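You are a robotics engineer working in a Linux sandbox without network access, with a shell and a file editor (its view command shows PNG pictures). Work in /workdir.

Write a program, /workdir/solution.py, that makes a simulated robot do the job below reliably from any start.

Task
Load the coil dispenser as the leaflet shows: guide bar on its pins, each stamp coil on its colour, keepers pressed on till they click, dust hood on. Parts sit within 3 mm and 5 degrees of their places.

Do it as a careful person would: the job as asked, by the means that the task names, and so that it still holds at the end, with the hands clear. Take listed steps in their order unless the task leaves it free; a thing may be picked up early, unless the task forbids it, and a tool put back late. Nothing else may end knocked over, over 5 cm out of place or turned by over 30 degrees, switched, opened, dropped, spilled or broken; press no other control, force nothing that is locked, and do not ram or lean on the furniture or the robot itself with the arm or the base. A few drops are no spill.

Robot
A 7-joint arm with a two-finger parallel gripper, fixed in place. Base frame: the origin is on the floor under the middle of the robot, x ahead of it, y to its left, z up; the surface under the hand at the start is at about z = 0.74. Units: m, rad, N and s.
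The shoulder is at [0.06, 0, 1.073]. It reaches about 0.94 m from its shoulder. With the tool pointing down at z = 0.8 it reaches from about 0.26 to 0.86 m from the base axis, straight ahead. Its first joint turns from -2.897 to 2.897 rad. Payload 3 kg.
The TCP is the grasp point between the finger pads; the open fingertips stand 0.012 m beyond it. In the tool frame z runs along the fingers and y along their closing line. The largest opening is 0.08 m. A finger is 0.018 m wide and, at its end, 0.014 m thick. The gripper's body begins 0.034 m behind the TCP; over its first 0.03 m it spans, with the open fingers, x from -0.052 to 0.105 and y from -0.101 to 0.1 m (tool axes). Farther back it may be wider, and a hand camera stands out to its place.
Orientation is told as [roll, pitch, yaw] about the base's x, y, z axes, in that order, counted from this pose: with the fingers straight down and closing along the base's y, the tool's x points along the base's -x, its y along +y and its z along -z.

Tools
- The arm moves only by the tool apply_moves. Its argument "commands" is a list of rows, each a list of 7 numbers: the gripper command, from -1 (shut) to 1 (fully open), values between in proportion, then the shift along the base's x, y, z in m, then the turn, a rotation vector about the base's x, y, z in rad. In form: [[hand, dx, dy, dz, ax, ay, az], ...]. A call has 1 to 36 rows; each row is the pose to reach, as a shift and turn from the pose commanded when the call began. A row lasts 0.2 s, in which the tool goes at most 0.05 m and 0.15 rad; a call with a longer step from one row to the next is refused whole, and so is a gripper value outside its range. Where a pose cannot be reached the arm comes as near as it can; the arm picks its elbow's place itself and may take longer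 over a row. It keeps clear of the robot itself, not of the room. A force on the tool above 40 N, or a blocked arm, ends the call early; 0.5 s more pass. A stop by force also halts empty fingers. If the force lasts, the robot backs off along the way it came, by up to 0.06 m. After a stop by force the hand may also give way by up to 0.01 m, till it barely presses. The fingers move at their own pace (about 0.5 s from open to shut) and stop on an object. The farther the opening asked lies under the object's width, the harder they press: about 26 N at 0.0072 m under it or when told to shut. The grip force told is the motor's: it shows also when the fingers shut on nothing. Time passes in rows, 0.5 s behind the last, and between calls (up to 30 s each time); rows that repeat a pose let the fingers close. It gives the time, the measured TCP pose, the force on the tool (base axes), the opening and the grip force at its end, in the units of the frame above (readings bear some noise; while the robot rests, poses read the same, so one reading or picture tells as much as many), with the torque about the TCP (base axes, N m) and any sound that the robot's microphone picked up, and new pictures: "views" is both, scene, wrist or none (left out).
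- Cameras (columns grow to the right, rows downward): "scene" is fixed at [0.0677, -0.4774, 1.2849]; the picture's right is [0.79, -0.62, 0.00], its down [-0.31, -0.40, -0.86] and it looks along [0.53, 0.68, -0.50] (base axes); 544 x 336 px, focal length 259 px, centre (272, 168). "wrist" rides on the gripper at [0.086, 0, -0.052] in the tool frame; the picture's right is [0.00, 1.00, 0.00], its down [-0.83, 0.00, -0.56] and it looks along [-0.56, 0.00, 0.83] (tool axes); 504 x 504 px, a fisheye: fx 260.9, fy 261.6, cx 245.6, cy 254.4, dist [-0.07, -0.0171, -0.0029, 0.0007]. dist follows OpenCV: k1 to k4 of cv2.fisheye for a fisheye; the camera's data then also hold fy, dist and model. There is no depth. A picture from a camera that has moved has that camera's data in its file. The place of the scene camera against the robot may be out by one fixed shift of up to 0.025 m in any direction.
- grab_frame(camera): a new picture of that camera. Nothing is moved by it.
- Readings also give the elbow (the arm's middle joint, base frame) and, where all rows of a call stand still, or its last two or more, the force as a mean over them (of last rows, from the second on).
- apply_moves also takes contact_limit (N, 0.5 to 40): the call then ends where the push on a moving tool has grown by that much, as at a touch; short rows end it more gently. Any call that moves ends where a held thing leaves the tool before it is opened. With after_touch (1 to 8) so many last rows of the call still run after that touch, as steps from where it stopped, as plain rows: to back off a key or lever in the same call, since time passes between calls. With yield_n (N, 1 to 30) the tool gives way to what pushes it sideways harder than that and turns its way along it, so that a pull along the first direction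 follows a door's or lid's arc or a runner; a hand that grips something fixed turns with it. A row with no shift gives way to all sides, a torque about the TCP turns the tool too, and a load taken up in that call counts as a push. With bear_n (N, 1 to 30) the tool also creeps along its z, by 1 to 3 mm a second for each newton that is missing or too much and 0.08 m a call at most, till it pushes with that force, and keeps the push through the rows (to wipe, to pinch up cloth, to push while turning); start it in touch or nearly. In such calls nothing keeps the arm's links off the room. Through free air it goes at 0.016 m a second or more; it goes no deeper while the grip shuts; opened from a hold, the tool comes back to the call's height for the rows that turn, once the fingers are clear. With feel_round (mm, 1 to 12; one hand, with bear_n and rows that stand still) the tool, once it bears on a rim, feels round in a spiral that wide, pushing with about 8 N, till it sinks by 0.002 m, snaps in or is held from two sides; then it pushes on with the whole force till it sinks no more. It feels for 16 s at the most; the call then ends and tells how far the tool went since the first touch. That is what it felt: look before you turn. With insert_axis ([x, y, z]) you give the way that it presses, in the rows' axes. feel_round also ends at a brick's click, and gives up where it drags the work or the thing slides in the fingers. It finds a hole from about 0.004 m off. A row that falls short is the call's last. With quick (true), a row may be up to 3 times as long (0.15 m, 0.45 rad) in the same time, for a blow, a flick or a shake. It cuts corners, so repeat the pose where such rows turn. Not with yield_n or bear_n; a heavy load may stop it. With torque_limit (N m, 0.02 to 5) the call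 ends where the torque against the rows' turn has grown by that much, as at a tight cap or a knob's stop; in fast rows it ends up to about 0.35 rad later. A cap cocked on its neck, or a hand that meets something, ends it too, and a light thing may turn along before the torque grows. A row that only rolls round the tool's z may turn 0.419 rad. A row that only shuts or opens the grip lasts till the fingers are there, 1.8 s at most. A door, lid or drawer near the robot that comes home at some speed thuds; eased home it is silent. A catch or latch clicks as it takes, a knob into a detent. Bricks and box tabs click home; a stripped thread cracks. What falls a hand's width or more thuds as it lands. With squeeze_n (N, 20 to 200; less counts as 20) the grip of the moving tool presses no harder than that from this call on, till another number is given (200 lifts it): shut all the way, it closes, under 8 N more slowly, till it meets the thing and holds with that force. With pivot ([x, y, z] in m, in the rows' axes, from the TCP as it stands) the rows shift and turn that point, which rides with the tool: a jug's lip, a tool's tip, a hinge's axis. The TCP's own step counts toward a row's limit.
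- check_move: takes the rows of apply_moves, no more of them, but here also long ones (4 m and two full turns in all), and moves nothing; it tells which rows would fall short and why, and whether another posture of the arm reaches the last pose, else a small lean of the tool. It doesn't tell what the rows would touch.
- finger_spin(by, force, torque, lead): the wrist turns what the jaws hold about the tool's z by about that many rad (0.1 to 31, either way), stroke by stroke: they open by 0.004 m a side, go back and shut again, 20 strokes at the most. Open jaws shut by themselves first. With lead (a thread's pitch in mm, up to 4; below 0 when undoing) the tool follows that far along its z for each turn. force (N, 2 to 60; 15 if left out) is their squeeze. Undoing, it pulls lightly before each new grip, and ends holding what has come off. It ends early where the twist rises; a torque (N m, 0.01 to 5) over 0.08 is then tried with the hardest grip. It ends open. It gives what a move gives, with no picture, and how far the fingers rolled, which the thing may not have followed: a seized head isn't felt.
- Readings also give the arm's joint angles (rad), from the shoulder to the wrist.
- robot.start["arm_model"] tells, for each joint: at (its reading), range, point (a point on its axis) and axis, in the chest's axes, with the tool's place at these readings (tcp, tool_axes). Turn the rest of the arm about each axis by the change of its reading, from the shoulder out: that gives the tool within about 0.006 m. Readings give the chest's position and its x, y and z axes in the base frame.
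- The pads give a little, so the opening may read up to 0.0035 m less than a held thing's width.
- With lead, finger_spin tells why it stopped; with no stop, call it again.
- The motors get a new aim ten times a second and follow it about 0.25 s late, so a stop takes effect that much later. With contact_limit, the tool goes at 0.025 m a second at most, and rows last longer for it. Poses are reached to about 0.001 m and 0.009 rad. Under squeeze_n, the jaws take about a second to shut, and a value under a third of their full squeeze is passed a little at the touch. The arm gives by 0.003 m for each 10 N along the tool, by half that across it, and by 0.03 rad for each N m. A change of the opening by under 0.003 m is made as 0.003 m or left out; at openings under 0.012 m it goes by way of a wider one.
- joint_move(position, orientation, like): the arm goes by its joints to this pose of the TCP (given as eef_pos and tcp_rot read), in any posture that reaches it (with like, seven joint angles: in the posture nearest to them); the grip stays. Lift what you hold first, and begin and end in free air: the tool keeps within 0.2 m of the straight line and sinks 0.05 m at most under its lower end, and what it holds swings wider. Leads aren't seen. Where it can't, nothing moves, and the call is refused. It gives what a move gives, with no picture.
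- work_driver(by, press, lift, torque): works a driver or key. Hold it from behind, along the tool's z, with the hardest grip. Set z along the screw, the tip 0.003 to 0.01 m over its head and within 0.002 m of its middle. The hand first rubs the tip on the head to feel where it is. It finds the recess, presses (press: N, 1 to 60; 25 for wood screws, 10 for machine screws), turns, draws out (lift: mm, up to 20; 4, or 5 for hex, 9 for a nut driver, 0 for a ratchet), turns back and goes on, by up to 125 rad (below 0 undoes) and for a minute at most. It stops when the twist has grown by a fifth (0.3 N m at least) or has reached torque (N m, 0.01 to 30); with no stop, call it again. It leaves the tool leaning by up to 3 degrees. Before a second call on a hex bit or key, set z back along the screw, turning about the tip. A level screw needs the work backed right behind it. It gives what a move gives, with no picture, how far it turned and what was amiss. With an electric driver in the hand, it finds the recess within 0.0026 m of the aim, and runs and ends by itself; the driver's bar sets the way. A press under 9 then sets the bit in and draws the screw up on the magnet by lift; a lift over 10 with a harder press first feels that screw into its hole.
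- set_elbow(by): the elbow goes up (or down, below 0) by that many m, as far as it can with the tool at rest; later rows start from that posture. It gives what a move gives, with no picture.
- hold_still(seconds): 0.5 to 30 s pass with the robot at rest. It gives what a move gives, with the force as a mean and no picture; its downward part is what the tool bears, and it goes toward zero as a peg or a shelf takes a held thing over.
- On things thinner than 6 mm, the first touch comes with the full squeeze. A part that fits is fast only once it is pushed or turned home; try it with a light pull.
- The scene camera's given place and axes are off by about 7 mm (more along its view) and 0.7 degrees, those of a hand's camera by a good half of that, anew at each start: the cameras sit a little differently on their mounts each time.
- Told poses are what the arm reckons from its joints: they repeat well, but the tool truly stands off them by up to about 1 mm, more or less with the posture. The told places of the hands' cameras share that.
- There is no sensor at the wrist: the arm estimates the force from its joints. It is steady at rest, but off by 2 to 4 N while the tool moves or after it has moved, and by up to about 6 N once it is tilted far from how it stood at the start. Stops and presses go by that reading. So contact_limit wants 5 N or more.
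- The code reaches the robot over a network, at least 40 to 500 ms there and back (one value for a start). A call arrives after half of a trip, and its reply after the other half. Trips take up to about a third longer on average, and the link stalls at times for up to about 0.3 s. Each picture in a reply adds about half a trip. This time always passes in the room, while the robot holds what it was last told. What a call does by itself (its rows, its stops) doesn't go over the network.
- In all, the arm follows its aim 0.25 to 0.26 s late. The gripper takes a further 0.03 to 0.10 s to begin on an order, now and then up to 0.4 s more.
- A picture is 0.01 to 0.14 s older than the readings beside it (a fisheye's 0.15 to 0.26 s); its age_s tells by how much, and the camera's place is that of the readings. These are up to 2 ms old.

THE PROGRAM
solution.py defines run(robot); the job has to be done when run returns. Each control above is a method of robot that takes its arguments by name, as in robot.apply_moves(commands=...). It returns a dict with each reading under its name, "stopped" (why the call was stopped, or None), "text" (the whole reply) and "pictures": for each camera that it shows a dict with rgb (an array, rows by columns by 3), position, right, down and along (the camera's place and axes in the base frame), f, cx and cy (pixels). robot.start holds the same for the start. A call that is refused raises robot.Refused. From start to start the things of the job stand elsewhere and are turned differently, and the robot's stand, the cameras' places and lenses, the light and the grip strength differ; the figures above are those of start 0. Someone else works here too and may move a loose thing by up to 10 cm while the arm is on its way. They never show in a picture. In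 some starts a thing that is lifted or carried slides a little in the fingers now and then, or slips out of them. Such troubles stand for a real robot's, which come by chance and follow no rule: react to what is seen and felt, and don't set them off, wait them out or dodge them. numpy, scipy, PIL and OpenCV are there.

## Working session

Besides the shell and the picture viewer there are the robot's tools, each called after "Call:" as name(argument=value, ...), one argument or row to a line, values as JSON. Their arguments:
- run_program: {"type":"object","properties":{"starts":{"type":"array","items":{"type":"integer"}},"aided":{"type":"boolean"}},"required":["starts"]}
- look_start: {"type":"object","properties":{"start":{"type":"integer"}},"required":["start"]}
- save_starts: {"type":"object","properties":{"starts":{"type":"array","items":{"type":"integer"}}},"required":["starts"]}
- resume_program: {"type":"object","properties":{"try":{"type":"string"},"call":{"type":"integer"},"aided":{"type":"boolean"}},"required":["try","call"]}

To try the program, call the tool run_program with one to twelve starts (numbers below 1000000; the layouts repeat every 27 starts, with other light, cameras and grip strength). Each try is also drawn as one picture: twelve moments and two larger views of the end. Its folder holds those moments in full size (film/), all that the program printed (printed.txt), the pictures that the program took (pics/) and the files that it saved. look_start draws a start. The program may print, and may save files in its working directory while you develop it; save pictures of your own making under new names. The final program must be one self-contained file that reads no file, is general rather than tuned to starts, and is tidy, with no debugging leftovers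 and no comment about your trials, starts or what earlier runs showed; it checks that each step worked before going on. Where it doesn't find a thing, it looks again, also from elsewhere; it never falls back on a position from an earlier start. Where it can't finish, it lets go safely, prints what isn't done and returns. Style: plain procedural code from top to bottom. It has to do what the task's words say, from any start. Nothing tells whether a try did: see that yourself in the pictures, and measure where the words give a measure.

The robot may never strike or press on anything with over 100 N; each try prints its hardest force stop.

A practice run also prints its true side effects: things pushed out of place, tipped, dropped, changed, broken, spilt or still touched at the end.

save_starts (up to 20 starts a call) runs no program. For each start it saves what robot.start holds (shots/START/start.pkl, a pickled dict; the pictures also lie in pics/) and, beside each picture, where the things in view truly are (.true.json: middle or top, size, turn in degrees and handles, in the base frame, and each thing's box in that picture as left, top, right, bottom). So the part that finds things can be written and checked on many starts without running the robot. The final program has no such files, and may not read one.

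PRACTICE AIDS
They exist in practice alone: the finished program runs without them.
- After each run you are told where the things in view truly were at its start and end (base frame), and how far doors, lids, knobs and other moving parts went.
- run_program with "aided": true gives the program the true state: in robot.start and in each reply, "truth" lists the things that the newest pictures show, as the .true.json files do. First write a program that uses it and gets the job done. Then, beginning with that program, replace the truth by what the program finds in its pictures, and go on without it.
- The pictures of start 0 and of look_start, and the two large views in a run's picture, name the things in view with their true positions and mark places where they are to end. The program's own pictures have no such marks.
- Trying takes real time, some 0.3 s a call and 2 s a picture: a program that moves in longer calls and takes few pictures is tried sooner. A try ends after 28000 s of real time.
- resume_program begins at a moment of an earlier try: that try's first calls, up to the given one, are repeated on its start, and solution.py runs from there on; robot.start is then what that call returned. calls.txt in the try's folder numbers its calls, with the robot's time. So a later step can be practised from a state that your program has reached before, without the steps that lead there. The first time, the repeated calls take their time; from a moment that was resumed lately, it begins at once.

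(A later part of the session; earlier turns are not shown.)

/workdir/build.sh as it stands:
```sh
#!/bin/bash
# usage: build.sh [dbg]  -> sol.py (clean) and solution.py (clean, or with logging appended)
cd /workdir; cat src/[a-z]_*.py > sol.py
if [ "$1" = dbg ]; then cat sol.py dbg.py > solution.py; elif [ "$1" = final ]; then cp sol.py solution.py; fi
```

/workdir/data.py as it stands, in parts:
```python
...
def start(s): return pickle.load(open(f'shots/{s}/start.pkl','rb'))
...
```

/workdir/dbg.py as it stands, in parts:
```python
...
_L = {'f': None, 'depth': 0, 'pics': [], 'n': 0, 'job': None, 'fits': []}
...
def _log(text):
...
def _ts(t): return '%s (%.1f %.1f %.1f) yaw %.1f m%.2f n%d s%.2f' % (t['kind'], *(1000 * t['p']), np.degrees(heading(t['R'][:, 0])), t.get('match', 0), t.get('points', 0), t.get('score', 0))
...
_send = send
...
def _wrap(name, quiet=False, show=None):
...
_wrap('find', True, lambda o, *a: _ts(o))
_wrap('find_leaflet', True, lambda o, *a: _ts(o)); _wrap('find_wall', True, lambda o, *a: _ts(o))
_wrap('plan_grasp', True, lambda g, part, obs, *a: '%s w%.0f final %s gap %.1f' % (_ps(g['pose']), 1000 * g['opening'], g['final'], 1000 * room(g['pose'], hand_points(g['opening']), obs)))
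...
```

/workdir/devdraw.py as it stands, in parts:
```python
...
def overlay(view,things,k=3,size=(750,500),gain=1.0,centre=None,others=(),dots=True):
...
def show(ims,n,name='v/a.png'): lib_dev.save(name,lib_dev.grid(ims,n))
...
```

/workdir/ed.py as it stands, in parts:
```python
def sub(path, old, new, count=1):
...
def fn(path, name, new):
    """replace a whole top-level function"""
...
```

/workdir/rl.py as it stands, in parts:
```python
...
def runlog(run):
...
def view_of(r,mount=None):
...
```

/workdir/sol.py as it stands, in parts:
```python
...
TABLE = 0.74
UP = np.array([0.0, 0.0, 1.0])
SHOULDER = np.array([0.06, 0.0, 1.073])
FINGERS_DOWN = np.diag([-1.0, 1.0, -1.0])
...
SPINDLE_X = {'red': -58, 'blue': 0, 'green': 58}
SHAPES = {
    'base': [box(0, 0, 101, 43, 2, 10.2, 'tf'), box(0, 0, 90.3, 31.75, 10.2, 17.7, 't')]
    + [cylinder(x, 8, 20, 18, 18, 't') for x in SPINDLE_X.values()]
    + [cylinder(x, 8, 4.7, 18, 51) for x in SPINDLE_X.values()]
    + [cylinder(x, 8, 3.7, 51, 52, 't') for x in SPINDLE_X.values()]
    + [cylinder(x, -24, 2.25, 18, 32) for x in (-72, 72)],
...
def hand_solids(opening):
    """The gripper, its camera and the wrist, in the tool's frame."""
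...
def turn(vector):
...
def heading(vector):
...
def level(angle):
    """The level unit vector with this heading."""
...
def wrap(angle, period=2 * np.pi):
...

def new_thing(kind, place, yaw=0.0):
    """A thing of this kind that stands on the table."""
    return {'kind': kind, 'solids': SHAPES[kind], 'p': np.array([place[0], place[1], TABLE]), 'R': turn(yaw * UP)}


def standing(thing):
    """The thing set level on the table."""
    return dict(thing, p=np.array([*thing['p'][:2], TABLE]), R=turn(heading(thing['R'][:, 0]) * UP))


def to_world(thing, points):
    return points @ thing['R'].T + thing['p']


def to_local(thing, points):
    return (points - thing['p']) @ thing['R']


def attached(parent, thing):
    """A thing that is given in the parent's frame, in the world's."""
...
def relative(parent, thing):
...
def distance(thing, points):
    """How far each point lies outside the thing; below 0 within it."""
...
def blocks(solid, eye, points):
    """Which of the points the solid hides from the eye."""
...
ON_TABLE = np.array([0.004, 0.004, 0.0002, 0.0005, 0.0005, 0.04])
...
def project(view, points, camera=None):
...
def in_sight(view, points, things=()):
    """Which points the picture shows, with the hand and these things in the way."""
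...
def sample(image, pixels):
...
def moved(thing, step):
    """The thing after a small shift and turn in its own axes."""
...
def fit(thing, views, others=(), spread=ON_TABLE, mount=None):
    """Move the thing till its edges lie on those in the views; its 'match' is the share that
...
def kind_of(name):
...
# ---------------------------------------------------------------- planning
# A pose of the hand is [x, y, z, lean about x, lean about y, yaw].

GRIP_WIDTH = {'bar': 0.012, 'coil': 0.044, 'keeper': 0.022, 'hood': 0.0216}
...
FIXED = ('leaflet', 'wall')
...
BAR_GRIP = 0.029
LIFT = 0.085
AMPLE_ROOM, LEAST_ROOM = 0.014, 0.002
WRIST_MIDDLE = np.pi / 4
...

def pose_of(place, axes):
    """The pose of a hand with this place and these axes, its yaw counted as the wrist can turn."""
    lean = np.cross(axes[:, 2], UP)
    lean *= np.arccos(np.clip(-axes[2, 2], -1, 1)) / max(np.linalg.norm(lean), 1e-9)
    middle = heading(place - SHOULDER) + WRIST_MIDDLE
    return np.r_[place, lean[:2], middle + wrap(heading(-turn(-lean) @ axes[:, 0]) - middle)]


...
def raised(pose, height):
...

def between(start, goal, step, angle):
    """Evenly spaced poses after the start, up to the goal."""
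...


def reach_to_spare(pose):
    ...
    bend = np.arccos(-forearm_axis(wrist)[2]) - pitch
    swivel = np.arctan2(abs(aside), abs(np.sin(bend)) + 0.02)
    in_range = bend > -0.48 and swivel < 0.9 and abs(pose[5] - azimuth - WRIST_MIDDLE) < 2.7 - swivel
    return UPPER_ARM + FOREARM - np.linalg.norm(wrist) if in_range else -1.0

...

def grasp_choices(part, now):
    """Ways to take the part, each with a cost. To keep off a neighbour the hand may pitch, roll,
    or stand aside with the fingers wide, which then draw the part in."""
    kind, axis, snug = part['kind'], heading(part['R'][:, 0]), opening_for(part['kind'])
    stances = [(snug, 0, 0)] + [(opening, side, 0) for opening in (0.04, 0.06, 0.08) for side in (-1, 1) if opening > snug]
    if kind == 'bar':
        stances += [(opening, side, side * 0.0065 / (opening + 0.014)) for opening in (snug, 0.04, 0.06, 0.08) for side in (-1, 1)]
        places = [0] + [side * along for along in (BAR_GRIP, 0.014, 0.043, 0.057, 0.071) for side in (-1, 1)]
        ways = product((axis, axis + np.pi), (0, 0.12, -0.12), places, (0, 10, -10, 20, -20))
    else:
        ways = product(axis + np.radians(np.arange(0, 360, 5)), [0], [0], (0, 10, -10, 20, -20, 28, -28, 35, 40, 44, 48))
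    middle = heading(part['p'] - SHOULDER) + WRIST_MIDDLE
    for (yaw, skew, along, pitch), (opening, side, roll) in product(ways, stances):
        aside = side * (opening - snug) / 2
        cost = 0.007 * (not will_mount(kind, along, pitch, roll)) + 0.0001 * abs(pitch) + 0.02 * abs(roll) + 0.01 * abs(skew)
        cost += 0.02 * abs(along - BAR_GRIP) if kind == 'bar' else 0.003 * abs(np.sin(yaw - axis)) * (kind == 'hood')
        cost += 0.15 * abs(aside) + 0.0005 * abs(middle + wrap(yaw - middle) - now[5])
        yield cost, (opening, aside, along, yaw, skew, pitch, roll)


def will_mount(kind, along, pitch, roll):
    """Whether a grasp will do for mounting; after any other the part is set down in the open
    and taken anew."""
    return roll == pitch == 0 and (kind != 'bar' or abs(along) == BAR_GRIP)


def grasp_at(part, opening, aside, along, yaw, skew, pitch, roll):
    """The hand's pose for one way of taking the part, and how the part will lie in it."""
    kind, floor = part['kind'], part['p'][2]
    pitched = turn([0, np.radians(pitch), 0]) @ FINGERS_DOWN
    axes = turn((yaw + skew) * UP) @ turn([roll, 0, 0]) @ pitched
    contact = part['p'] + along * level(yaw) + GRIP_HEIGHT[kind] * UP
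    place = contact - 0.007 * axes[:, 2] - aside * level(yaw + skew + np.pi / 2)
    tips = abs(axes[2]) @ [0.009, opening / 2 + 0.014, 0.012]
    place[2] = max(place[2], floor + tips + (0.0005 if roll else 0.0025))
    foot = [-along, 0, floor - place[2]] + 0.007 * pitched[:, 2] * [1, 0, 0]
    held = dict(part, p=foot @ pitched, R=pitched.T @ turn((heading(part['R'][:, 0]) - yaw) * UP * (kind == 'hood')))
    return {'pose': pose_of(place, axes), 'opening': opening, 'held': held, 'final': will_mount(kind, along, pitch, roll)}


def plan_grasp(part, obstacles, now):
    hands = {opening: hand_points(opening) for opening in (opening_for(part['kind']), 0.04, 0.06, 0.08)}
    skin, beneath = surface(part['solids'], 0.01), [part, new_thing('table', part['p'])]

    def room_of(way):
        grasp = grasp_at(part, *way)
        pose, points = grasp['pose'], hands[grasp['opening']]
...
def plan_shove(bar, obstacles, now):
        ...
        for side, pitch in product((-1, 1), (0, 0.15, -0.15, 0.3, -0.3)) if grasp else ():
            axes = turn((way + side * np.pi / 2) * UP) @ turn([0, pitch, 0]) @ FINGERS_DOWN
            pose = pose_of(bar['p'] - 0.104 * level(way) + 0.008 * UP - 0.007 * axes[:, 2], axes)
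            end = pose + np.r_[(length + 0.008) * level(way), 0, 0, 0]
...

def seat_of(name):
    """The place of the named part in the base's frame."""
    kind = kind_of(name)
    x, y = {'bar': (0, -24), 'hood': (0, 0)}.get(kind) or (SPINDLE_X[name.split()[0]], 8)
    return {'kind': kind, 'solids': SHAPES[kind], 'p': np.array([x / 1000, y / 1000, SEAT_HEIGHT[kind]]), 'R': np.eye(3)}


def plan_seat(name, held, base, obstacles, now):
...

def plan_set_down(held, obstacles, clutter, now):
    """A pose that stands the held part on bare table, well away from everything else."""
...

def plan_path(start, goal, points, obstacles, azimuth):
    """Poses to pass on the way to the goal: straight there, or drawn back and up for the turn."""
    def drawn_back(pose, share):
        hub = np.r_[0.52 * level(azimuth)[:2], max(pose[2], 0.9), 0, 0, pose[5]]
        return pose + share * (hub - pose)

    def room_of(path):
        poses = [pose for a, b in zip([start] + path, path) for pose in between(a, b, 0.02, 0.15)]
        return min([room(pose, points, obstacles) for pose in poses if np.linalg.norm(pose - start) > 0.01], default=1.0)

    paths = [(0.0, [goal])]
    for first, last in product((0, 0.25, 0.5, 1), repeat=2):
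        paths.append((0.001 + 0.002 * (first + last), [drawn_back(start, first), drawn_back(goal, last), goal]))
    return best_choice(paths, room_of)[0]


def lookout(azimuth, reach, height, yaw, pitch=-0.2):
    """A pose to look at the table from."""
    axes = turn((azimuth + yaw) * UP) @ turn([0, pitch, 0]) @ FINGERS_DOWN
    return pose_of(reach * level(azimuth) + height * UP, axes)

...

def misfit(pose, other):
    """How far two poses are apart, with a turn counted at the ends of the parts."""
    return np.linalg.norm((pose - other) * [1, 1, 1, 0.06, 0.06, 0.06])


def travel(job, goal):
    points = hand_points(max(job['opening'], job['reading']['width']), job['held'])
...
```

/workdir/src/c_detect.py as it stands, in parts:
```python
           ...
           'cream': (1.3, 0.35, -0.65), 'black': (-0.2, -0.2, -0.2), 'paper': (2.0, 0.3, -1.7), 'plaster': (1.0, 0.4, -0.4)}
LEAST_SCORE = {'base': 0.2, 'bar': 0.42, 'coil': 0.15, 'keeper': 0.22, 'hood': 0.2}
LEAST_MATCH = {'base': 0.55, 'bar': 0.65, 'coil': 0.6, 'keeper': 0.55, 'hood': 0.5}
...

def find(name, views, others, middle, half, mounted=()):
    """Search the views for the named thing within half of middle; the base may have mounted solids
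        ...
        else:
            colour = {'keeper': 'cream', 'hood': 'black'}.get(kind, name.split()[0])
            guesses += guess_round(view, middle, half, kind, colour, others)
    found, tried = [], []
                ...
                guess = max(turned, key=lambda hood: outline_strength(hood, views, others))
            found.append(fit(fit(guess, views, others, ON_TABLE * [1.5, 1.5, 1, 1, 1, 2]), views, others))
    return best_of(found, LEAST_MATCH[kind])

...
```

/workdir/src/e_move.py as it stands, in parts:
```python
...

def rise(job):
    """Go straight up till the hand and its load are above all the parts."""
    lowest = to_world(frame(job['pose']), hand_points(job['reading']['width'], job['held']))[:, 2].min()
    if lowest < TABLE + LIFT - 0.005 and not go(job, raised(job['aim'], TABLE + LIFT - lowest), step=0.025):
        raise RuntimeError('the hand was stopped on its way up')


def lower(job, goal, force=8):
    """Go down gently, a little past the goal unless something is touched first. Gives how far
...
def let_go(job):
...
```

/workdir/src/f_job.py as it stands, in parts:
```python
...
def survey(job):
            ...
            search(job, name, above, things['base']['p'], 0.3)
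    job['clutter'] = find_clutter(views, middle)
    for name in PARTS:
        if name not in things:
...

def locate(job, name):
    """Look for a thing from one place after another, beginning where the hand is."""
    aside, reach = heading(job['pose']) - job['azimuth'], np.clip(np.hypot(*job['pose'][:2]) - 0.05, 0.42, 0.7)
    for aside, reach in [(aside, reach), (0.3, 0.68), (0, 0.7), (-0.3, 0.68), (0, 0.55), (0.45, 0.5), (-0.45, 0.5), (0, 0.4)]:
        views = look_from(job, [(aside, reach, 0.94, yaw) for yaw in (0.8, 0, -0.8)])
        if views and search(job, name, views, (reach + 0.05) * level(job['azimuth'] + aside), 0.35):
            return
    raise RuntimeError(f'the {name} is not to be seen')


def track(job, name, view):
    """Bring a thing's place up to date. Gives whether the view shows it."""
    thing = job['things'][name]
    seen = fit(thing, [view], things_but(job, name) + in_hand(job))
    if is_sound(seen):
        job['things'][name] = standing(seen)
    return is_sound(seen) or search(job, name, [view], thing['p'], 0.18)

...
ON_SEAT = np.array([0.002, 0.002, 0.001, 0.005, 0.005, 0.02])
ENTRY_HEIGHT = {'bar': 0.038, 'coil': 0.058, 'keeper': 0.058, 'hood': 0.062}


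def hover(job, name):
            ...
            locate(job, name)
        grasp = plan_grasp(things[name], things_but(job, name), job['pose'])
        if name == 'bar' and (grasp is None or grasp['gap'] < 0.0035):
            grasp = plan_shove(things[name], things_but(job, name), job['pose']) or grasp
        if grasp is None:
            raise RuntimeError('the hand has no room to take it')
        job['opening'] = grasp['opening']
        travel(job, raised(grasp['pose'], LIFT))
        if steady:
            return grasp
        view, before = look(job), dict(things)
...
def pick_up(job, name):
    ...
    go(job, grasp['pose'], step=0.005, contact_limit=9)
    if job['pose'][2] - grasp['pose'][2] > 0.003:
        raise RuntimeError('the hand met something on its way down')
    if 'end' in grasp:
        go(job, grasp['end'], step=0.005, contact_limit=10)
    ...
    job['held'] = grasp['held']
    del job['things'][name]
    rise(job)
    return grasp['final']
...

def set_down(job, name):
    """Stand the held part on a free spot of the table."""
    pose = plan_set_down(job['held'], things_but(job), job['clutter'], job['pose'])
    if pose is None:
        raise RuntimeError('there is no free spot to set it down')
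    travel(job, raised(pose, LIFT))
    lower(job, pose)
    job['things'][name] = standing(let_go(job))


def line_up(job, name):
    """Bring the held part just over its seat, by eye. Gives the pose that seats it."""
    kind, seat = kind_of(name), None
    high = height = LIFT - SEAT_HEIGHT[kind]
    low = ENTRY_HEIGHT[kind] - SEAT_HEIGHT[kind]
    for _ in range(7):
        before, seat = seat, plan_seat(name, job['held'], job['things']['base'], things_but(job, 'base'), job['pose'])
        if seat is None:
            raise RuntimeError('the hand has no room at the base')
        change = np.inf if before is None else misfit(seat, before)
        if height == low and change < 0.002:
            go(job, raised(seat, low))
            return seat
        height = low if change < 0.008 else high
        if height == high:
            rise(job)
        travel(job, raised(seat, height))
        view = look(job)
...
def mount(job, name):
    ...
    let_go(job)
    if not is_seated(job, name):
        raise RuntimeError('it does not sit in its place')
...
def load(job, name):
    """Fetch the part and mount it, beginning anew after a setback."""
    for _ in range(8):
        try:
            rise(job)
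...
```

View /workdir/start0/pics/000_scene.png

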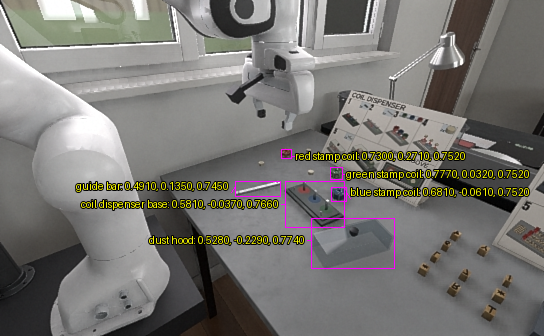

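```bash
cd /workdir && cp -r src src_v1 && cat > /tmp/e1.py <<'EOF'
from ed import *
P='d_plan.py'
sub(P,"# A pose of the hand is [x, y, z, lean about x, lean about y, yaw].","# A pose of the hand is [x, y, z, roll, pitch, yaw]; pitch above 0 lifts the camera's side.")
sub(P,"LIFT = 0.085\n","LIFT, CARRY = 0.085, 0.062\nPITCH_RANGE = np.radians([-28, 50])\n")
fn(P,'frame','''
def hand_axes(roll, pitch, yaw):
    return turn(yaw * UP) @ turn([roll, 0, 0]) @ turn([0, pitch, 0]) @ FINGERS_DOWN


def frame(pose):
    return {'p': pose[:3], 'R': hand_axes(*pose[3:])}
''')
fn(P,'pose_of','''
def pose_of(place, axes):
    """The pose of a hand with this place and these axes, its yaw counted as the wrist can turn."""
    middle = heading(place - SHOULDER) + WRIST_MIDDLE
    yaw = middle + wrap(heading(axes[:, 1]) - np.pi / 2 - middle)
    return np.r_[place, np.arcsin(axes[2, 1]), np.arctan2(axes[2, 0], -axes[2, 2]), yaw]
''')
sub(P,'''    swivel = np.arctan2(abs(aside), abs(np.sin(bend)) + 0.02)
    in_range = bend > -0.48 and swivel < 0.9 and abs(pose[5] - azimuth - WRIST_MIDDLE) < 2.7 - swivel
''','''    swivel = np.arctan2(abs(aside), abs(np.sin(bend)) + 0.25)
    in_range = bend > -0.48 and abs(pose[5] - azimuth - WRIST_MIDDLE) < 2.7 - 0.5 * swivel
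''')
fn(P,'grasp_choices','''
def grasp_choices(part, now):
    """Ways to take the part, each with a cost. To keep off a neighbour the hand may pitch, roll,
    or stand aside with the fingers wide, which then draw the part in. A tipped part is taken
    so that pitching the hand will right it."""
    kind, axis, snug = part['kind'], heading(part['R'][:, 0]), opening_for(part['kind'])
    stances = [(snug, 0, 0)] + [(opening, side, 0) for opening in (0.04, 0.06, 0.08) for side in (-1, 1) if opening > snug]
    if kind == 'bar':
        stances += [(opening, side, side * 0.0065 / (opening + 0.014)) for opening in (snug, 0.04, 0.06, 0.08) for side in (-1, 1)]
        places = [0] + [side * along for along in (BAR_GRIP, 0.014, 0.043, 0.057, 0.071) for side in (-1, 1)]
        ways = product((axis, axis + np.pi), (0, 0.12, -0.12), places, np.radians([0, 10, -10, 20, -20]))
    else:
        yaws = [yaw for yaw in axis + np.radians(np.arange(0, 360, 5)) if abs(part['R'][:, 2] @ level(yaw + np.pi / 2)) < 0.25]
        ways = product(yaws, [0], [0], np.radians([0, 10, -10, 20, -20, 28, -28, 35, 40, 44, 48]))
    middle = heading(part['p'] - SHOULDER) + WRIST_MIDDLE
    for yaw, skew, along, pitch in ways:
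        cost = 0.006 * abs(pitch) + 0.01 * abs(skew) + 0.0005 * abs(middle + wrap(yaw - middle) - now[5])
        cost += 0.02 * abs(along - BAR_GRIP) if kind == 'bar' else 0.003 * abs(np.sin(yaw - axis)) * (kind == 'hood')
        if part['fallen']:
            tilt = righting_pitch(part['R'][:, 2] @ hand_axes(0, pitch, yaw))[1]
            cost = 0.2 * cost + 0.006 * min(tilt, 0.7) + 0.005 * (tilt > 0.7) + 0.004 * (tilt > 1.95) + 0.01 * abs(part['R'][:, 2] @ level(yaw + np.pi / 2))
        for opening, side, roll in stances:
            aside = side * (opening - snug) / 2
            extra = 0.02 * abs(roll) + 0.15 * abs(aside) + 0.007 * (not part['fallen'] and not will_mount(kind, along, pitch, roll))
            yield cost + extra, (opening, aside, along, yaw, skew, pitch, roll)


def righting_pitch(axis):
    """The hand's pitch that stands a part most nearly upright, given the part's axis in the tool's
    frame, and the tilt that is left then."""
    wanted = PITCH_RANGE.mean() + wrap(np.arctan2(axis[0], -axis[2]) - PITCH_RANGE.mean())
    pitch = np.clip(wanted, *PITCH_RANGE)
    return pitch, abs(wanted - pitch)
''')
fn(P,'grasp_at','''
def grasp_at(part, opening, aside, along, yaw, skew, pitch, roll):
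    """The hand's pose for one way of taking the part, and how the part will lie in it once the
    pads have squared it."""
    kind, across = part['kind'], level(yaw + np.pi / 2)
    forward = np.cross(across, part['R'][:, 2])
    forward /= np.linalg.norm(forward)
    squared = dict(part, R=np.array([forward, across, np.cross(forward, across)]).T)
    contact = to_world(part, GRIP_HEIGHT[kind] * UP) + along * forward
    axes, plain_axes = hand_axes(roll, pitch, yaw + skew), hand_axes(0, pitch, yaw)
    place = contact - 0.007 * axes[:, 2] - aside * level(yaw + skew + np.pi / 2)
    tips = abs(axes[2]) @ [0.009, opening / 2 + 0.014, 0.012]
    floor = max(lowest(part) + 0.0015 * part['fallen'], TABLE)
    place[2] = max(place[2], floor + tips + (0.0005 if roll else 0.0025))
    if kind == 'hood':
        squared['R'] = squared['R'] @ turn((heading(part['R'][:, 0]) - yaw) * UP)
    held = relative({'p': np.r_[(contact - 0.007 * plain_axes[:, 2])[:2], place[2]], 'R': plain_axes}, squared)
    return {'pose': pose_of(place, axes), 'opening': opening, 'held': held, 'drags': bool(aside or skew or roll),
            'final': not part['fallen'] and will_mount(kind, along, pitch, roll)}
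''')
fn(P,'plan_grasp','''
def plan_grasp(part, obstacles, now, failed=()):
    """The best grasp of the part that is unlike the failed ones, or None."""
    hands = {opening: hand_points(opening) for opening in (opening_for(part['kind']), 0.04, 0.06, 0.08)}
    skin, beneath = surface(part['solids'], 0.01), [part, new_thing('table', part['p'])]

    def room_of(way):
        grasp = grasp_at(part, *way)
        pose, points = grasp['pose'], hands[grasp['opening']]
        gap = -1.0 if any(misfit(pose, other) < 0.008 for other in failed) else room(pose, points, obstacles)
        if gap > LEAST_ROOM:
            gap = min(gap, room(pose, points[points[:, 2] < -0.03], beneath), room(raised(pose, LIFT), points, obstacles))
        if gap > LEAST_ROOM and grasp['drags']:
            gap = min(gap, room(pose, to_world(grasp['held'], skin), obstacles) + 0.008)
        return gap

    way, gap = best_choice(grasp_choices(part, now), room_of)
    return way and dict(grasp_at(part, *way), gap=gap)
''')
sub(P,'''            axes = turn((way + side * np.pi / 2) * UP) @ turn([0, pitch, 0]) @ FINGERS_DOWN
''','''            axes = hand_axes(0, pitch, way + side * np.pi / 2)
''')
fn(P,'seat_of','''
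def seat_of(name):
    """The place of the named part in the base's frame."""
    kind = kind_of(name)
    x, y = {'bar': (0, -24), 'hood': (0, 0)}.get(kind) or (SPINDLE_X[name.split()[0]], 8)
    return dict(new_thing(kind, UP), p=np.array([x / 1000, y / 1000, SEAT_HEIGHT[kind]]))
''')
fn(P,'plan_set_down','''
def plan_set_down(held, obstacles, clutter, now, azimuth):
    """A pose that stands the held part on bare table, as upright as may be, where the hand has
    room to take it anew; None if there is none."""
    kind, (pitch, tilt) = held['kind'], righting_pitch(held['R'][:, 2])
    opening, skin = opening_for(kind), surface(held['solids'], 0.01)
    points, loaded = hand_points(opening), hand_points(opening, held)
    spots = []
    for reach, aside, yaw in product(np.arange(0.44, 0.81, 0.03), np.arange(-0.6, 0.61, 0.05), np.arange(-1.6, 3.3, 0.4)):
        hand = {'p': reach * level(azimuth + aside), 'R': hand_axes(0, pitch, azimuth + aside + yaw)}
        pose = pose_of(hand['p'] + (TABLE - (loaded @ hand['R'][2]).min()) * UP, hand['R'])
        if reach * np.cos(aside) > 0.43:
            spots.append((0.02 * np.linalg.norm((pose - now)[:2]) + 0.001 * abs(pose[5] - now[5]), pose))

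    def room_of(pose):
        part = attached(frame(pose), held)
        if reach_to_spare(pose) < 0.015 or distance(part, clutter).min(initial=1.0) < 0.025:
            return -1.0
        gap = min(distance(thing, to_world(part, skin)).min() - (0.05 if thing['kind'] in FIXED else 0.02) for thing in obstacles)
        anew = [grasp_at(standing(part), opening, 0, BAR_GRIP * (kind == 'bar'), pose[5], 0, next_pitch, 0)['pose']
                for next_pitch in ([0, PITCH_RANGE[0]] if tilt > 0.7 else [0])]
        for stand in [pose, *anew]:
            if gap > LEAST_ROOM:
                hand = dict(frame(stand), solids=hand_solids(opening))
                gap = min(gap, room(stand, points, obstacles) - 0.006, room(raised(stand, LIFT), points, obstacles) - 0.006,
                          distance(hand, clutter + 0.02 * UP).min(initial=1.0))
        return gap if gap > LEAST_ROOM and plan_path(now, raised(pose, CARRY), loaded, obstacles, azimuth) else -1.0

    return best_choice(spots, room_of)[0]
''')
fn(P,'plan_path','''
def plan_path(start, goal, points, obstacles, azimuth):
    """Poses to pass on the way to the goal: straight there, or higher, or drawn back for the turn."""
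    def drawn_back(pose, share):
        return pose + share * (np.r_[0.52 * level(azimuth)[:2], pose[2], 0, 0, pose[5]] - pose)

    def room_of(path):
        gap = AMPLE_ROOM
        for pose in (pose for a, b in zip([start] + path, path) for pose in between(a, b, 0.02, 0.15)):
            if gap > LEAST_ROOM and misfit(pose, start) > 0.003:
                gap = min(gap, room(pose, points, obstacles))
        return AMPLE_ROOM if gap > enough else gap

    enough, paths = max(min(room(goal, points, obstacles) - 0.002, 0.01), LEAST_ROOM), [(0.0, [goal])]
    for lift, first, last in product((0, 0.03, 0.1), (0, 0.25, 0.5, 1), (0, 0.25, 0.5, 1)):
        via = [raised(drawn_back(start, first), lift), raised(drawn_back(goal, last), lift)]
        paths.append((0.001 + 0.03 * lift + 0.002 * (first + last), [*via, goal]))
    return best_choice(paths, room_of)[0]
''')
sub(P,'''    axes = turn((azimuth + yaw) * UP) @ turn([0, pitch, 0]) @ FINGERS_DOWN
    return pose_of(reach * level(azimuth) + height * UP, axes)''','''    return pose_of(reach * level(azimuth) + height * UP, hand_axes(0, pitch, azimuth + yaw))''')
fn('e_move.py','misfit','')
sub(P,'''def between(start, goal''','''def misfit(pose, other):
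    """How far two poses are apart, with a turn counted at the ends of the parts."""
    return np.linalg.norm((pose - other) * [1, 1, 1, 0.06, 0.06, 0.06])


def between(start, goal''')
G='a_geometry.py'
fn(G,'new_thing','''
def new_thing(kind, place, yaw=0.0):
    """A thing of this kind that stands upright on the table; one that does not is 'fallen'."""
    return {'kind': kind, 'solids': SHAPES[kind], 'p': np.array([*place[:2], TABLE]), 'R': turn(yaw * UP), 'fallen': False}
''')
fn(G,'standing','''
def standing(thing):
    """The thing set upright on the table."""
    return dict(thing, p=np.array([*thing['p'][:2], TABLE]), R=turn(heading(thing['R'][:, 0]) * UP), fallen=False)


def lowest(thing):
    """The height of the lowest point of the thing's main solid."""
    solid, upward = thing['solids'][0], thing['R'][2]
    depth = abs(upward) * solid['half']
    return to_world(thing, solid['middle'])[2] - depth[2] - (np.hypot(*depth[:2]) if solid['round'] else depth[:2].sum())
''')
EOF
python /tmp/e1.py 2>&1 || PYTHONPATH=. python /tmp/e1.py; ./build.sh; cat > /tmp/t.py <<'EOF'
from sol import *
r=np.random.default_rng(0)
for _ in range(5):
    a=r.uniform(-.8,.8,3); print(np.round(pose_of(np.array([.5,0,.9]),hand_axes(*a))[3:]-a,6))
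for p in (0,.4,-.3): print(righting_pitch(UP@hand_axes(0,p,1.)), righting_pitch(-UP@hand_axes(0,p,1.)))
EOF
PYTHONPATH=. python /tmp/t.py; OMP_NUM_THREADS=1 python t_grasp.py
```

```text
 0 |40 s29 |34 w80 |16 |18 |40 w40 |40 |17 w80 |80 2.7s
 1 |30 s29 |16 r0 p35 w60 |14 |56 |16 |30 |24 |99 2.4s
 2 |31 s29 |23 |42 |37 r0 p20 |20 |14 w40 |40 |99 2.2s
 3 |SHOVE58,12 |2 r11 p10 s68 |34 |19 r0 p-20 |46 |14 |23 r0 p28 |21 w80 |69 73.2s
 4 |23 s29 |40 |16 r0 p35 |60 |15 w60 |17 |46 |99 2.6s
 5 |19 w60 s29 |55 |53 |51 |27 |41 w80 |27 r0 p-20 |99 2.2s
 6 |SHOVE58,17 |2 r5 p10 w60 s26 |19 r0 p-20 |16 r0 p35 |45 |17 |55 |32 |86 51.0s
 7 |SHOVE58,9 |4 r0 p10 s68 |28 |89 |53 |5 r0 p44 w80 |15 |42 |75 23.4s
 8 |14 w80 s29 |24 |34 |15 r0 p35 |31 r0 p-20 |58 |82 |74 4.3s
 9 |20 s29 |48 |20 |14 |16 r0 p35 |68 |16 |57 2.2s
10 |12 w80 s29 |32 |62 |63 |43 |39 w80 |52 |99 2.0s
11 |5 r0 p0 s71 |14 w80 |40 |49 |18 r0 p35 |28 |39 w80 |99 10.8s
12 |16 s-29 |17 |25 |15 |15 w60 |29 r0 p-20 |17 |99 3.8s
13 |13 r-4 p10 w80 s67 |15 |42 |90 |16 |21 |15 w60 |92 8.2s
14 |5 r11 p0 s70 |79 |39 |46 |9 |15 w60 |48 |66 7.9s
15 |14 w40 s29 |17 r0 p-10 |29 |39 |60 |32 r0 p28 |51 |91 1.7s
16 |SHOVE58,6 |NONE |24 |39 |65 |14 |13 r0 p44 w40 |15 |99 36.3s
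17 |19 w80 s29 |22 |16 r0 p-20 |48 |46 |19 |22 |99 2.2s
18 |9 w60 s29 |38 |34 w80 |53 |33 |19 |24 |92 1.7s
19 |SHOVE-none |4 w80 s29 |15 |36 |21 |26 r0 p28 |23 |33 r0 p40 w80 |99 32.5s
20 |12 s-29 |55 |18 r0 p40 |43 |46 |29 |54 |72 2.8s
21 |14 s29 |46 |58 |41 r0 p-20 |18 |15 |24 |99 1.7s
22 |14 s29 |36 w80 |14 |15 |23 |15 |19 |99 1.3s
23 |22 w60 s29 |20 |34 |51 |36 r0 p-20 |19 |18 |99 2.2s
24 |17 s29 |35 |64 |44 |7 w80 |57 |19 |91 1.9s
25 |15 w80 s29 |32 |53 |26 r0 p-20 |15 |36 r0 p35 |36 |99 3.8s
26 |16 w60 s-29 |33 |41 |24 |24 |79 |18 |99 0.3sTraceback (most recent call last):
  File "/tmp/t.py", line 1, in <module>
    from sol import *
  File "/workdir/sol.py", line 8, in <module>
    import cv2
ModuleNotFoundError: No module named 'cv2'
```

```bash
cd /workdir && cp /tmp/t.py t_tmp.py && python t_tmp.py; cat > t_tmp.py <<'EOF'
from rl import *
def chroma(image):
    logs=np.log(np.maximum(image,0)+8); return logs-logs.mean(-1,keepdims=True)
for run in ('014_start0','015_start29','015_start30','015_start32','017_start55','017_start61','017_start73'):
    L=runlog(run); M=[]
    for r in L[::2]:
        v=view_of(r); c=chroma(v['image'][100:-100:3,100:-100:3]); M.append(np.median(c,axis=(0,1)))
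    M=np.array(M); d=M-np.median(M,0); print(run,len(M),np.round(np.median(M,0),3),'dev pct',np.round(np.percentile(np.linalg.norm(d,axis=1),[50,80,95,100]),3), 'first 5', np.round(np.linalg.norm(d,axis=1)[:7],3))
L=runlog('017_start61'); ims=[]
for i in (45,46,47,48):
    v=view_of(L[i]); ims.append(np.clip(v['image'],0,255).astype(np.uint8)[40:440,52:452])
L=runlog('017_start55')
for n in ('red keeper','red coil','bar','hood'):
    c=[r for r in L if n in r['things'] and r['held'] is None and np.linalg.norm(np.array(r['eef_pos'])-r['things'][n]['p']-[0,0,.11])<.05][0]
    ims.append(overlay(view_of(c),[c['things'][n]],k=3 if n in('red keeper','red coil') else 1.3,size=(400,400),dots=False))
show(ims,4)
EOF
OMP_NUM_THREADS=1 python t_tmp.py
```

```text
[0. 0. 0.]
[0. 0. 0.]
[ 0. -0.  0.]
[0. 0. 0.]
[0. 0. 0.]
(np.float64(-5.551115123125783e-17), np.float64(0.0)) (np.float64(0.8726646259971648), np.float64(2.268928027592628))
(np.float64(0.39999999999999986), np.float64(0.0)) (np.float64(-0.4886921905584123), np.float64(2.2529004630313807))
(np.float64(-0.2999999999999999), np.float64(0.0)) (np.float64(0.8726646259971648), np.float64(1.968928027592629))
014_start0 22 [-0.024  0.002  0.023] dev pct [0.003 0.005 0.008 0.026] first 5 [0.001 0.003 0.004 0.004 0.002 0.001 0.002]
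015_start29 74 [-0.041 -0.01   0.052] dev pct [0.002 0.004 0.006 0.02 ] first 5 [0.004 0.003 0.005 0.005 0.001 0.002 0.006]
015_start30 23 [-0.034  0.003  0.031] dev pct [0.002 0.002 0.005 0.023] first 5 [0.002 0.    0.001 0.003 0.002 0.002 0.002]
015_start32 28 [-0.011 -0.003  0.014] dev pct [0.002 0.003 0.009 0.013] first 5 [0.002 0.003 0.002 0.002 0.005 0.004 0.001]
017_start55 24 [-0.06  -0.016  0.075] dev pct [0.003 0.005 0.017 0.018] first 5 [0.003 0.001 0.005 0.003 0.003 0.004 0.003]
017_start61 43 [ 0.004 -0.017  0.013] dev pct [0.002 0.003 0.007 0.022] first 5 [0.001 0.003 0.002 0.003 0.001 0.002 0.022]
017_start73 19 [ 0.01  -0.011  0.001] dev pct [0.004 0.008 0.008 0.014] first 5 [0.006 0.004 0.003 0.006 0.    0.002 0.001]
```

View /workdir/v/a.png

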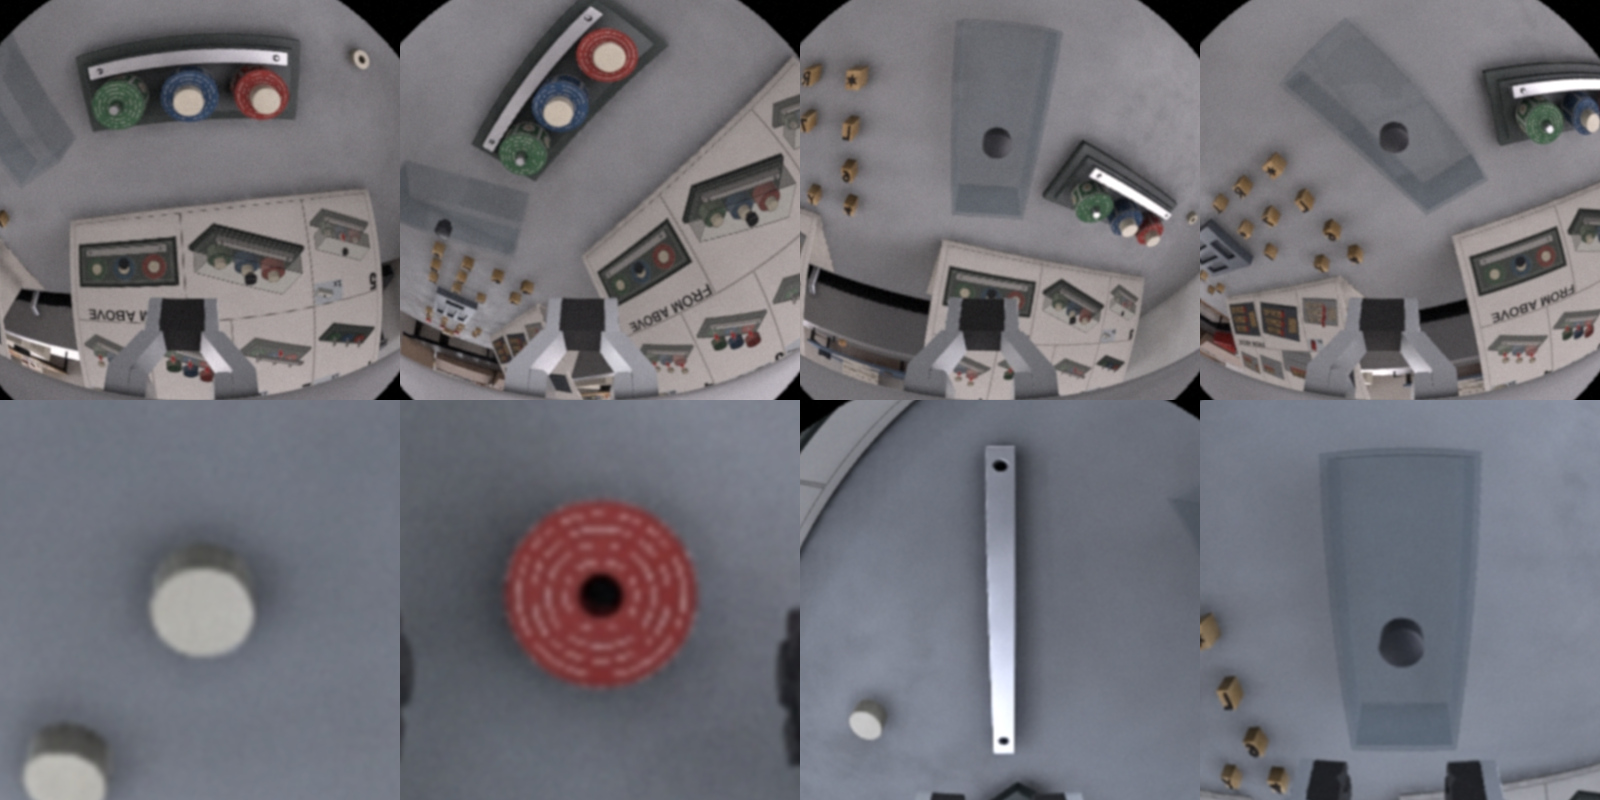

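```bash
cd /workdir && cat > t_e.py <<'EOF'
from ed import *
C='c_detect.py'
sub(C,"LEAST_SCORE =","""# Log red, green and blue less their mean, counted from the table's.
HUES = {'cream': (0.07, 0.02, -0.09), 'red': (0.41, -0.17, -0.24), 'blue': (-0.17, 0.0, 0.17), 'green': (-0.07, 0.14, -0.07)}
LEAST_SCORE =""")
sub(C,'''def find(name, views''','''def colour_of(name):
    return {'keeper': 'cream', 'hood': 'black'}.get(kind_of(name), name.split()[0])


def find(name, views''')
sub(C,'''            colour = {'keeper': 'cream', 'hood': 'black'}.get(kind, name.split()[0])
            guesses += guess_round(view, middle, half, kind, colour, others)''','''            guesses += guess_round(view, middle, half, kind, colour_of(name), others)''')
sub(C,'''            found.append(fit(fit(guess, views, others, ON_TABLE * [1.5, 1.5, 1, 1, 1, 2]), views, others))
''','''            seen = fit(fit(guess, views, others, ON_TABLE * [1.5, 1.5, 1, 1, 1, 2]), views, others)
            if kind != 'keeper' or shows_top(seen, views, others):
                found.append(seen)
''')
s=open('src/'+C).read().rstrip('\n')+'''


def likeness(view, points, colour):
    """How well the picture has this colour at the points, from -1 to 1."""
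    logs = np.log(np.maximum(sample(cv2.GaussianBlur(view['image'], (0, 0), 0.8), project(view, points)), 0) + 8)
    hue = logs - np.median(np.log(view['image'][100:-100:4, 100:-100:4] + 8), axis=(0, 1))
    hue, wanted = hue - hue.mean(-1, keepdims=True), np.array(HUES[colour])
    share = hue @ wanted / (wanted @ wanted)
    off = np.linalg.norm(hue - share[..., None] * wanted, axis=-1) / np.linalg.norm(wanted)
    return np.clip(np.min([4 * (share - 0.45), 2 * (2.4 - share), 3 * (0.35 + 0.3 * share - off)], axis=0), -1, 1)


def end_of(keeper, view):
    """The end of a keeper that faces the camera: how squarely (below 0 for the foot), a ring of
    points on it, and whether it shows a dark hole."""
    sight = to_local(keeper, view['camera']['p'])
    facing = sight[2] / np.linalg.norm(sight)
    circle = np.array([level(angle) for angle in np.arange(0, 6.2, 0.52)])
    ring, middle = [to_world(keeper, radius * circle + 0.012 * UP * (facing > 0)) for radius in (0.0078, 0.002)]
    light = [np.median(sample(view['image'], project(view, points[None]))) for points in (ring, middle)]
    return facing, ring, light[1] < 0.75 * light[0]


def shows_top(keeper, views, others):
    """Whether the nearest view of this keeper shows its plain, cream top."""
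    views = [view for view in views if in_sight(view, to_world(keeper, 0.012 * UP[None]), others)[0]]
    if not views:
        return False
    view = min(views, key=lambda view: np.linalg.norm(view['camera']['p'] - keeper['p']))
    _, ring, hole = end_of(keeper, view)
    return not hole and np.median(likeness(view, ring[None], 'cream')) > 0


def evidence(view, places, colour, others):
    """The likeness at these places, but 0 where a known thing may hide or mimic the part."""
    points = places.reshape(-1, 3)
    eye, worth = view['camera']['p'], likeness(view, places, colour).ravel() * in_sight(view, points)
    for thing in others:
        for solid in swollen(thing, 0.0015)['solids'] if thing['kind'] in ('base', 'coil', 'keeper', 'leaflet') else ():
            if thing['kind'] == 'leaflet' or solid['round'] and (colour != 'cream' or solid['half'][0] < 0.015 < 1.5 * solid['half'][0]):
                worth[blocks(solid, to_local(thing, eye), to_local(thing, 2 * points - eye)) & (worth > 0)] = 0
    return worth.reshape(places.shape[:2]).astype(np.float32)


def fit_by_colour(kind, colour, views, others, middle):
    """The pose near this middle in which a round part covers most of its colour and least else;
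    its 'match' says how purely."""
    solid, random, rays = SHAPES[kind][0], np.random.default_rng(0), []
    size = solid['half'][0]
    for view in views:
        places = top_view(view, middle, middle[2] - TABLE, 2.6 * size, size / 8)[0]
        rays.append((view['camera']['p'], 2 * places.reshape(-1, 3) - view['camera']['p'], evidence(view, places, colour, others).ravel()))

    def placed(values):
        axes = turn([*values[3:], 0])
        return dict(new_thing(kind, UP), p=middle + size * values[:3] - axes @ solid['middle'], R=axes, fallen=True)

    def covered(part):
        return np.concatenate([worth[blocks(solid, to_local(part, eye), to_local(part, ends))] for eye, ends, worth in rays])

    best = np.zeros((1, 5))
    for spread in 0.72 ** np.arange(10):
        tries = np.vstack([best, best[random.integers(len(best), size=90)] + spread * random.normal(size=(90, 5)) * [0.3, 0.3, 0.4, 0.9, 0.9]])
        best = tries[np.argsort([-covered(placed(values)).sum() for values in tries])[:8]]
    worth = covered(placed(best[0]))
    return dict(placed(best[0]), match=worth.sum() / (abs(worth).sum() + 0.3 * len(worth) + 1))


def find_tumbled(name, views, others, middle):
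    """Search the views for a coil or keeper in any pose, on the table or on other things."""
    kind, colour, cell, spots = kind_of(name), colour_of(name), 0.003, []
    size = SHAPES[kind][0]['half'][0]
    for height in (0.01, 0.024, 0.038, 0.052):
        places = top_view(views[0], middle, height, 0.3, cell)[0]
        worth = np.mean([evidence(view, places, colour, others) for view in views], axis=0)
        score = ring_mean(np.maximum(worth, 0), 0, 0.8 * size, cell) - ring_mean(np.maximum(worth, 0), 1.4 * size, 2 * size, cell)
        spots += [(score[at], places[at]) for at in peaks_of(score * within_reach(places), 3, 0.1)]
    found, tried = [], []
    for _, place in sorted(spots, key=lambda spot: -spot[0]):
        if len(tried) < 4 and not best_of(found, 0.55) and all(np.linalg.norm((place - other)[:2]) > size for other in tried):
            tried.append(place)
            found.append(fit_by_colour(kind, colour, views, others, place))
    part = best_of([part for part in found if lowest(part) > TABLE - 0.006], 0.3)
    if part and kind == 'keeper':
        upright = sum(facing * abs(facing) * (1 - 3 * hole) for facing, _, hole in (end_of(part, view) for view in views))
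    else:
        upright = part and part['R'][2, 2]
    if part and upright < 0:
        part = moved(part, np.array([0, 0, 2 * part['solids'][0]['middle'][2], np.pi, 0, 0]))
    return part


def find_fallen(name, views, others, middle):
    """Search the views for a part that may have landed anyhow."""
    if kind_of(name) in ('coil', 'keeper'):
        part = find_tumbled(name, views, others, middle)
    else:
        part = None
    return standing(part) if part and part['R'][2, 2] > 0.95 and part['p'][2] < TABLE + 0.005 else part
'''
open('src/'+C,'w').write(s)

E='e_move.py'
fn(E,'rise','''
def rise(job):
    """Go straight up till the hand and its load are above the parts."""
    bottom = to_world(frame(job['pose']), hand_points(job['reading']['width'], job['held']))[:, 2].min()
    lift = TABLE + (CARRY if job['held'] else LIFT) - bottom
    if lift > 0.003 and not go(job, raised(job['aim'], lift), step=0.025):
        raise RuntimeError('the hand was stopped on its way up')
''')
F='f_job.py'
sub(F,'''    job['clutter'] = find_clutter(views, middle)
''','''    clutter = find_clutter(views, middle)
    job['clutter'] = clutter[np.min([distance(thing, clutter) for thing in things.values()], axis=0) > 0.02]
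''')
fn(F,'locate','''
def locate(job, name):
    """Look for a thing from one place after another, beginning where the hand is."""
    aside, reach = heading(job['pose']) - job['azimuth'], np.clip(np.hypot(*job['pose'][:2]), 0.42, 0.74)
    for aside, reach in [(aside, reach), (0, 0.55), (0.3, 0.68), (0, 0.7), (-0.3, 0.68), (0.45, 0.5), (-0.45, 0.5), (0, 0.4)]:
        views = look_from(job, [(aside, reach, 0.9, yaw) for yaw in (-1.5, -0.4, 0.7, 1.8)])
        middle = reach * level(job['azimuth'] + aside)
        if views and search(job, name, views, middle, 0.35):
            return
        if len(views) > 1 and name != 'base':
            track(job, 'base', views[-1])
            part = find_fallen(name, views, things_but(job, name), middle)
            if part:
                job['things'][name] = part
                return
    raise RuntimeError(f'the {name} is not to be seen')
''')
sub(F,"ENTRY_HEIGHT = {'bar': 0.038, 'coil': 0.058, 'keeper': 0.058, 'hood': 0.062}\n","")
sub(F,"plan_grasp(things[name], things_but(job, name), job['pose'])\n        if name == 'bar' and (","plan_grasp(things[name], things_but(job, name), job['pose'], job['failed'])\n        if name == 'bar' and not things[name]['fallen'] and (")
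sub(F,'''        if grasp is None:
            raise RuntimeError('the hand has no room to take it')
        job['opening'] = grasp['opening']
        travel(job, raised(grasp['pose'], LIFT))
        if steady:
''','''        fallen = things[name]['fallen'] and things.pop(name)
        if grasp is None:
            job['failed'] = []
            raise RuntimeError('the hand has no room to take it')
        job['opening'] = grasp['opening']
        travel(job, raised(grasp['pose'], LIFT))
        if steady or fallen:
''')
sub(F,'''    if job['pose'][2] - grasp['pose'][2] > 0.003:
''','''    if job['pose'][2] - grasp['pose'][2] > 0.003:
        job['failed'].append(grasp['pose'])
''')
sub(F,'''    del job['things'][name]
    rise(job)''','''    job['things'].pop(name, None)
    rise(job)''')
fn(F,'set_down','''
def set_down(job, name):
    """Put the held part on a free spot of the table, as upright as may be."""
    pose = plan_set_down(job['held'], things_but(job), job['clutter'], job['pose'], job['azimuth'])
    if pose is None:
        raise RuntimeError('there is no free spot to set it down')
    travel(job, raised(pose, CARRY))
    lower(job, pose)
    part = let_go(job)
    if part['R'][2, 2] > 0.75:
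        job['things'][name] = standing(part)
''')
fn(F,'line_up','''
def line_up(job, name):
    """Bring the held part over its seat, by eye. Gives the pose that seats it."""
    seat = None
    for _ in range(6):
        before, seat = seat, plan_seat(name, job['held'], job['things']['base'], things_but(job, 'base'), job['pose'])
        if seat is None:
            raise RuntimeError('the hand has no room at the base')
        travel(job, raised(seat, CARRY - SEAT_HEIGHT[kind_of(name)]))
        if before is not None and misfit(seat, before) < 0.002:
            return seat
        view = look(job)
        track_held(job, view)
        if not track(job, 'base', view):
            locate(job, 'base')
    raise RuntimeError('it could not be lined up with its seat')
''')
sub(F,"    if not is_seated(job, name):","    if not job['clicked'] and not is_seated(job, name):")
sub(F,"    for _ in range(8):\n        try:","    job['failed'] = []\n    for _ in range(14):\n        try:")
fn(F,'run','''
def withdraw(job, name):
    """Put down what the hand still holds, and take the hand away."""
    for _ in range(2):
        try:
            rise(job)
            if job['held']:
                set_down(job, name)
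            travel(job, lookout(job['azimuth'], 0.5, 1.0, 0))
            return
        except RuntimeError:
            if job['held']:
                lower(job, raised(job['aim'], TABLE - lowest(in_hand(job)[0])))
                let_go(job)


def run(robot):
    job = {'robot': robot, 'opening': 0.08, 'held': None, 'clicked': False,
           'mount': np.zeros(6), 'things': {}, 'mounted': []}
    note(job, robot.start)
    job['aim'], job['azimuth'] = job['pose'], heading(job['pose'])
    undone = list(PARTS)
    try:
        find_base(job)
        survey(job)
        while undone:
            load(job, undone[0])
            undone.pop(0)
    except (RuntimeError, robot.Refused) as trouble:
        print(f'Stopped: {trouble}.')
    print('Not mounted: ' + ', '.join(undone) if undone else 'The dispenser is loaded.')
    withdraw(job, undone[0] if undone else None)
''')
EOF
python t_e.py && ./build.sh && cat > t_tmp.py <<'EOF'
from rl import *
import time
L=runlog('017_start61')
print([(i,np.round(L[i]['eef_pos'],2).tolist()) for i in range(40,52)])
V=[view_of(L[i]) for i in (43,44,45)]; T=L[44]['things']
for t in T.values(): t.setdefault('fallen',False)
t0=time.time(); k=find_fallen('green keeper',V,[t for n,t in T.items() if n!='green keeper'],np.array(L[44]['eef_pos'])); print(time.time()-t0,k and (k['p'],k['R'][:,2],k['match'],k['fallen']))
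print([ (round(f,2),h) for f,_,h in (end_of(k,v) for v in V)])
show([overlay(v,[k],k=5,size=(300,300)) for v in V],3)
EOF
OMP_NUM_THREADS=1 python t_tmp.py
```

```text
[(40, [0.58, 0.06, 0.94]), (41, [0.67, 0.11, 0.94]), (42, [0.67, 0.11, 0.94]), (43, [0.67, 0.11, 0.94]), (44, [0.69, -0.1, 0.94]), (45, [0.69, -0.1, 0.94]), (46, [0.69, -0.1, 0.94]), (47, [0.61, -0.29, 0.94]), (48, [0.61, -0.29, 0.94]), (49, [0.61, -0.29, 0.94]), (50, [0.54, -0.08, 0.94]), (51, [0.54, -0.08, 0.94])]
3.968808889389038 (array([0.62595398, 0.08123287, 0.75318398]), array([ 0.07551423,  0.13362318, -0.98815102]), np.float32(0.7218023), True)
[(np.float64(-0.87), np.True_), (np.float64(-0.77), np.True_), (np.float64(-0.88), np.True_)]
```

```bash
cd /workdir
cat > inj.py <<'EOF'

_travel = travel; _dropped = set(); _rng = None; _cur = [None]
_load2 = load
def load(job, name):
    _cur[0] = name; return _load2(job, name)
def travel(job, goal):
    global _rng
    if _rng is None: _rng = np.random.default_rng(int(abs(job['robot'].start['pictures']['wrist']['rgb'].sum())))
    h = job['held']
    if h and _cur[0] not in _dropped and np.linalg.norm((goal[:3] - job['things']['base']['p'])[:2]) < 0.1:
        _dropped.add(_cur[0])
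        if _rng.random() < _INJ.get(h['kind'], 0):
            tgt = goal + np.r_[_rng.normal(size=2) * 0.018, 0, _rng.normal(size=2) * 0.06, _rng.normal() * 0.3]
            mid = job['aim'] + _rng.uniform(0.6, 1) * (tgt - job['aim'])
            pre = mid + np.r_[0.03 * (job['aim'] - tgt)[:3] / np.linalg.norm((job['aim'] - tgt)[:3]), 0, 0, 0]
            _travel(job, pre)
            job['opening'] = GRIP_WIDTH[h['kind']] + 0.004
            _send(job, between(job['aim'], mid, 0.02, 0.13)[:3] + [mid] * 2); _L['n'] += 1
            _log('INJECTED DROP ' + _cur[0]); set_fingers(job, 0)
    return _travel(job, goal)
EOF
cat > build.sh <<'EOF'
#!/bin/bash
# usage: build.sh [dbg [inject-dict]|final]
cd /workdir; cat src/[a-z]_*.py > sol.py
if [ "$1" = dbg ]; then cat sol.py dbg.py > solution.py; if [ -n "$2" ]; then echo "_INJ = $2" >> solution.py; cat inj.py >> solution.py; fi; elif [ "$1" = final ]; then cp sol.py solution.py; fi
EOF
python - <<'EOF'
s=open('dbg.py').read()
s=s.replace("_wrap('find_leaflet'","_wrap('find_fallen', True, lambda o, *a: _ts(o) + ' axis %s fallen %s' % (100 * o['R'][:, 2], o['fallen']))\n_wrap('find_leaflet'")
open('dbg.py','w').write(s)
EOF
./build.sh dbg "{'coil':0.8,'keeper':0.9}"; python -c "import solution"
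```

```text
(no output)
```

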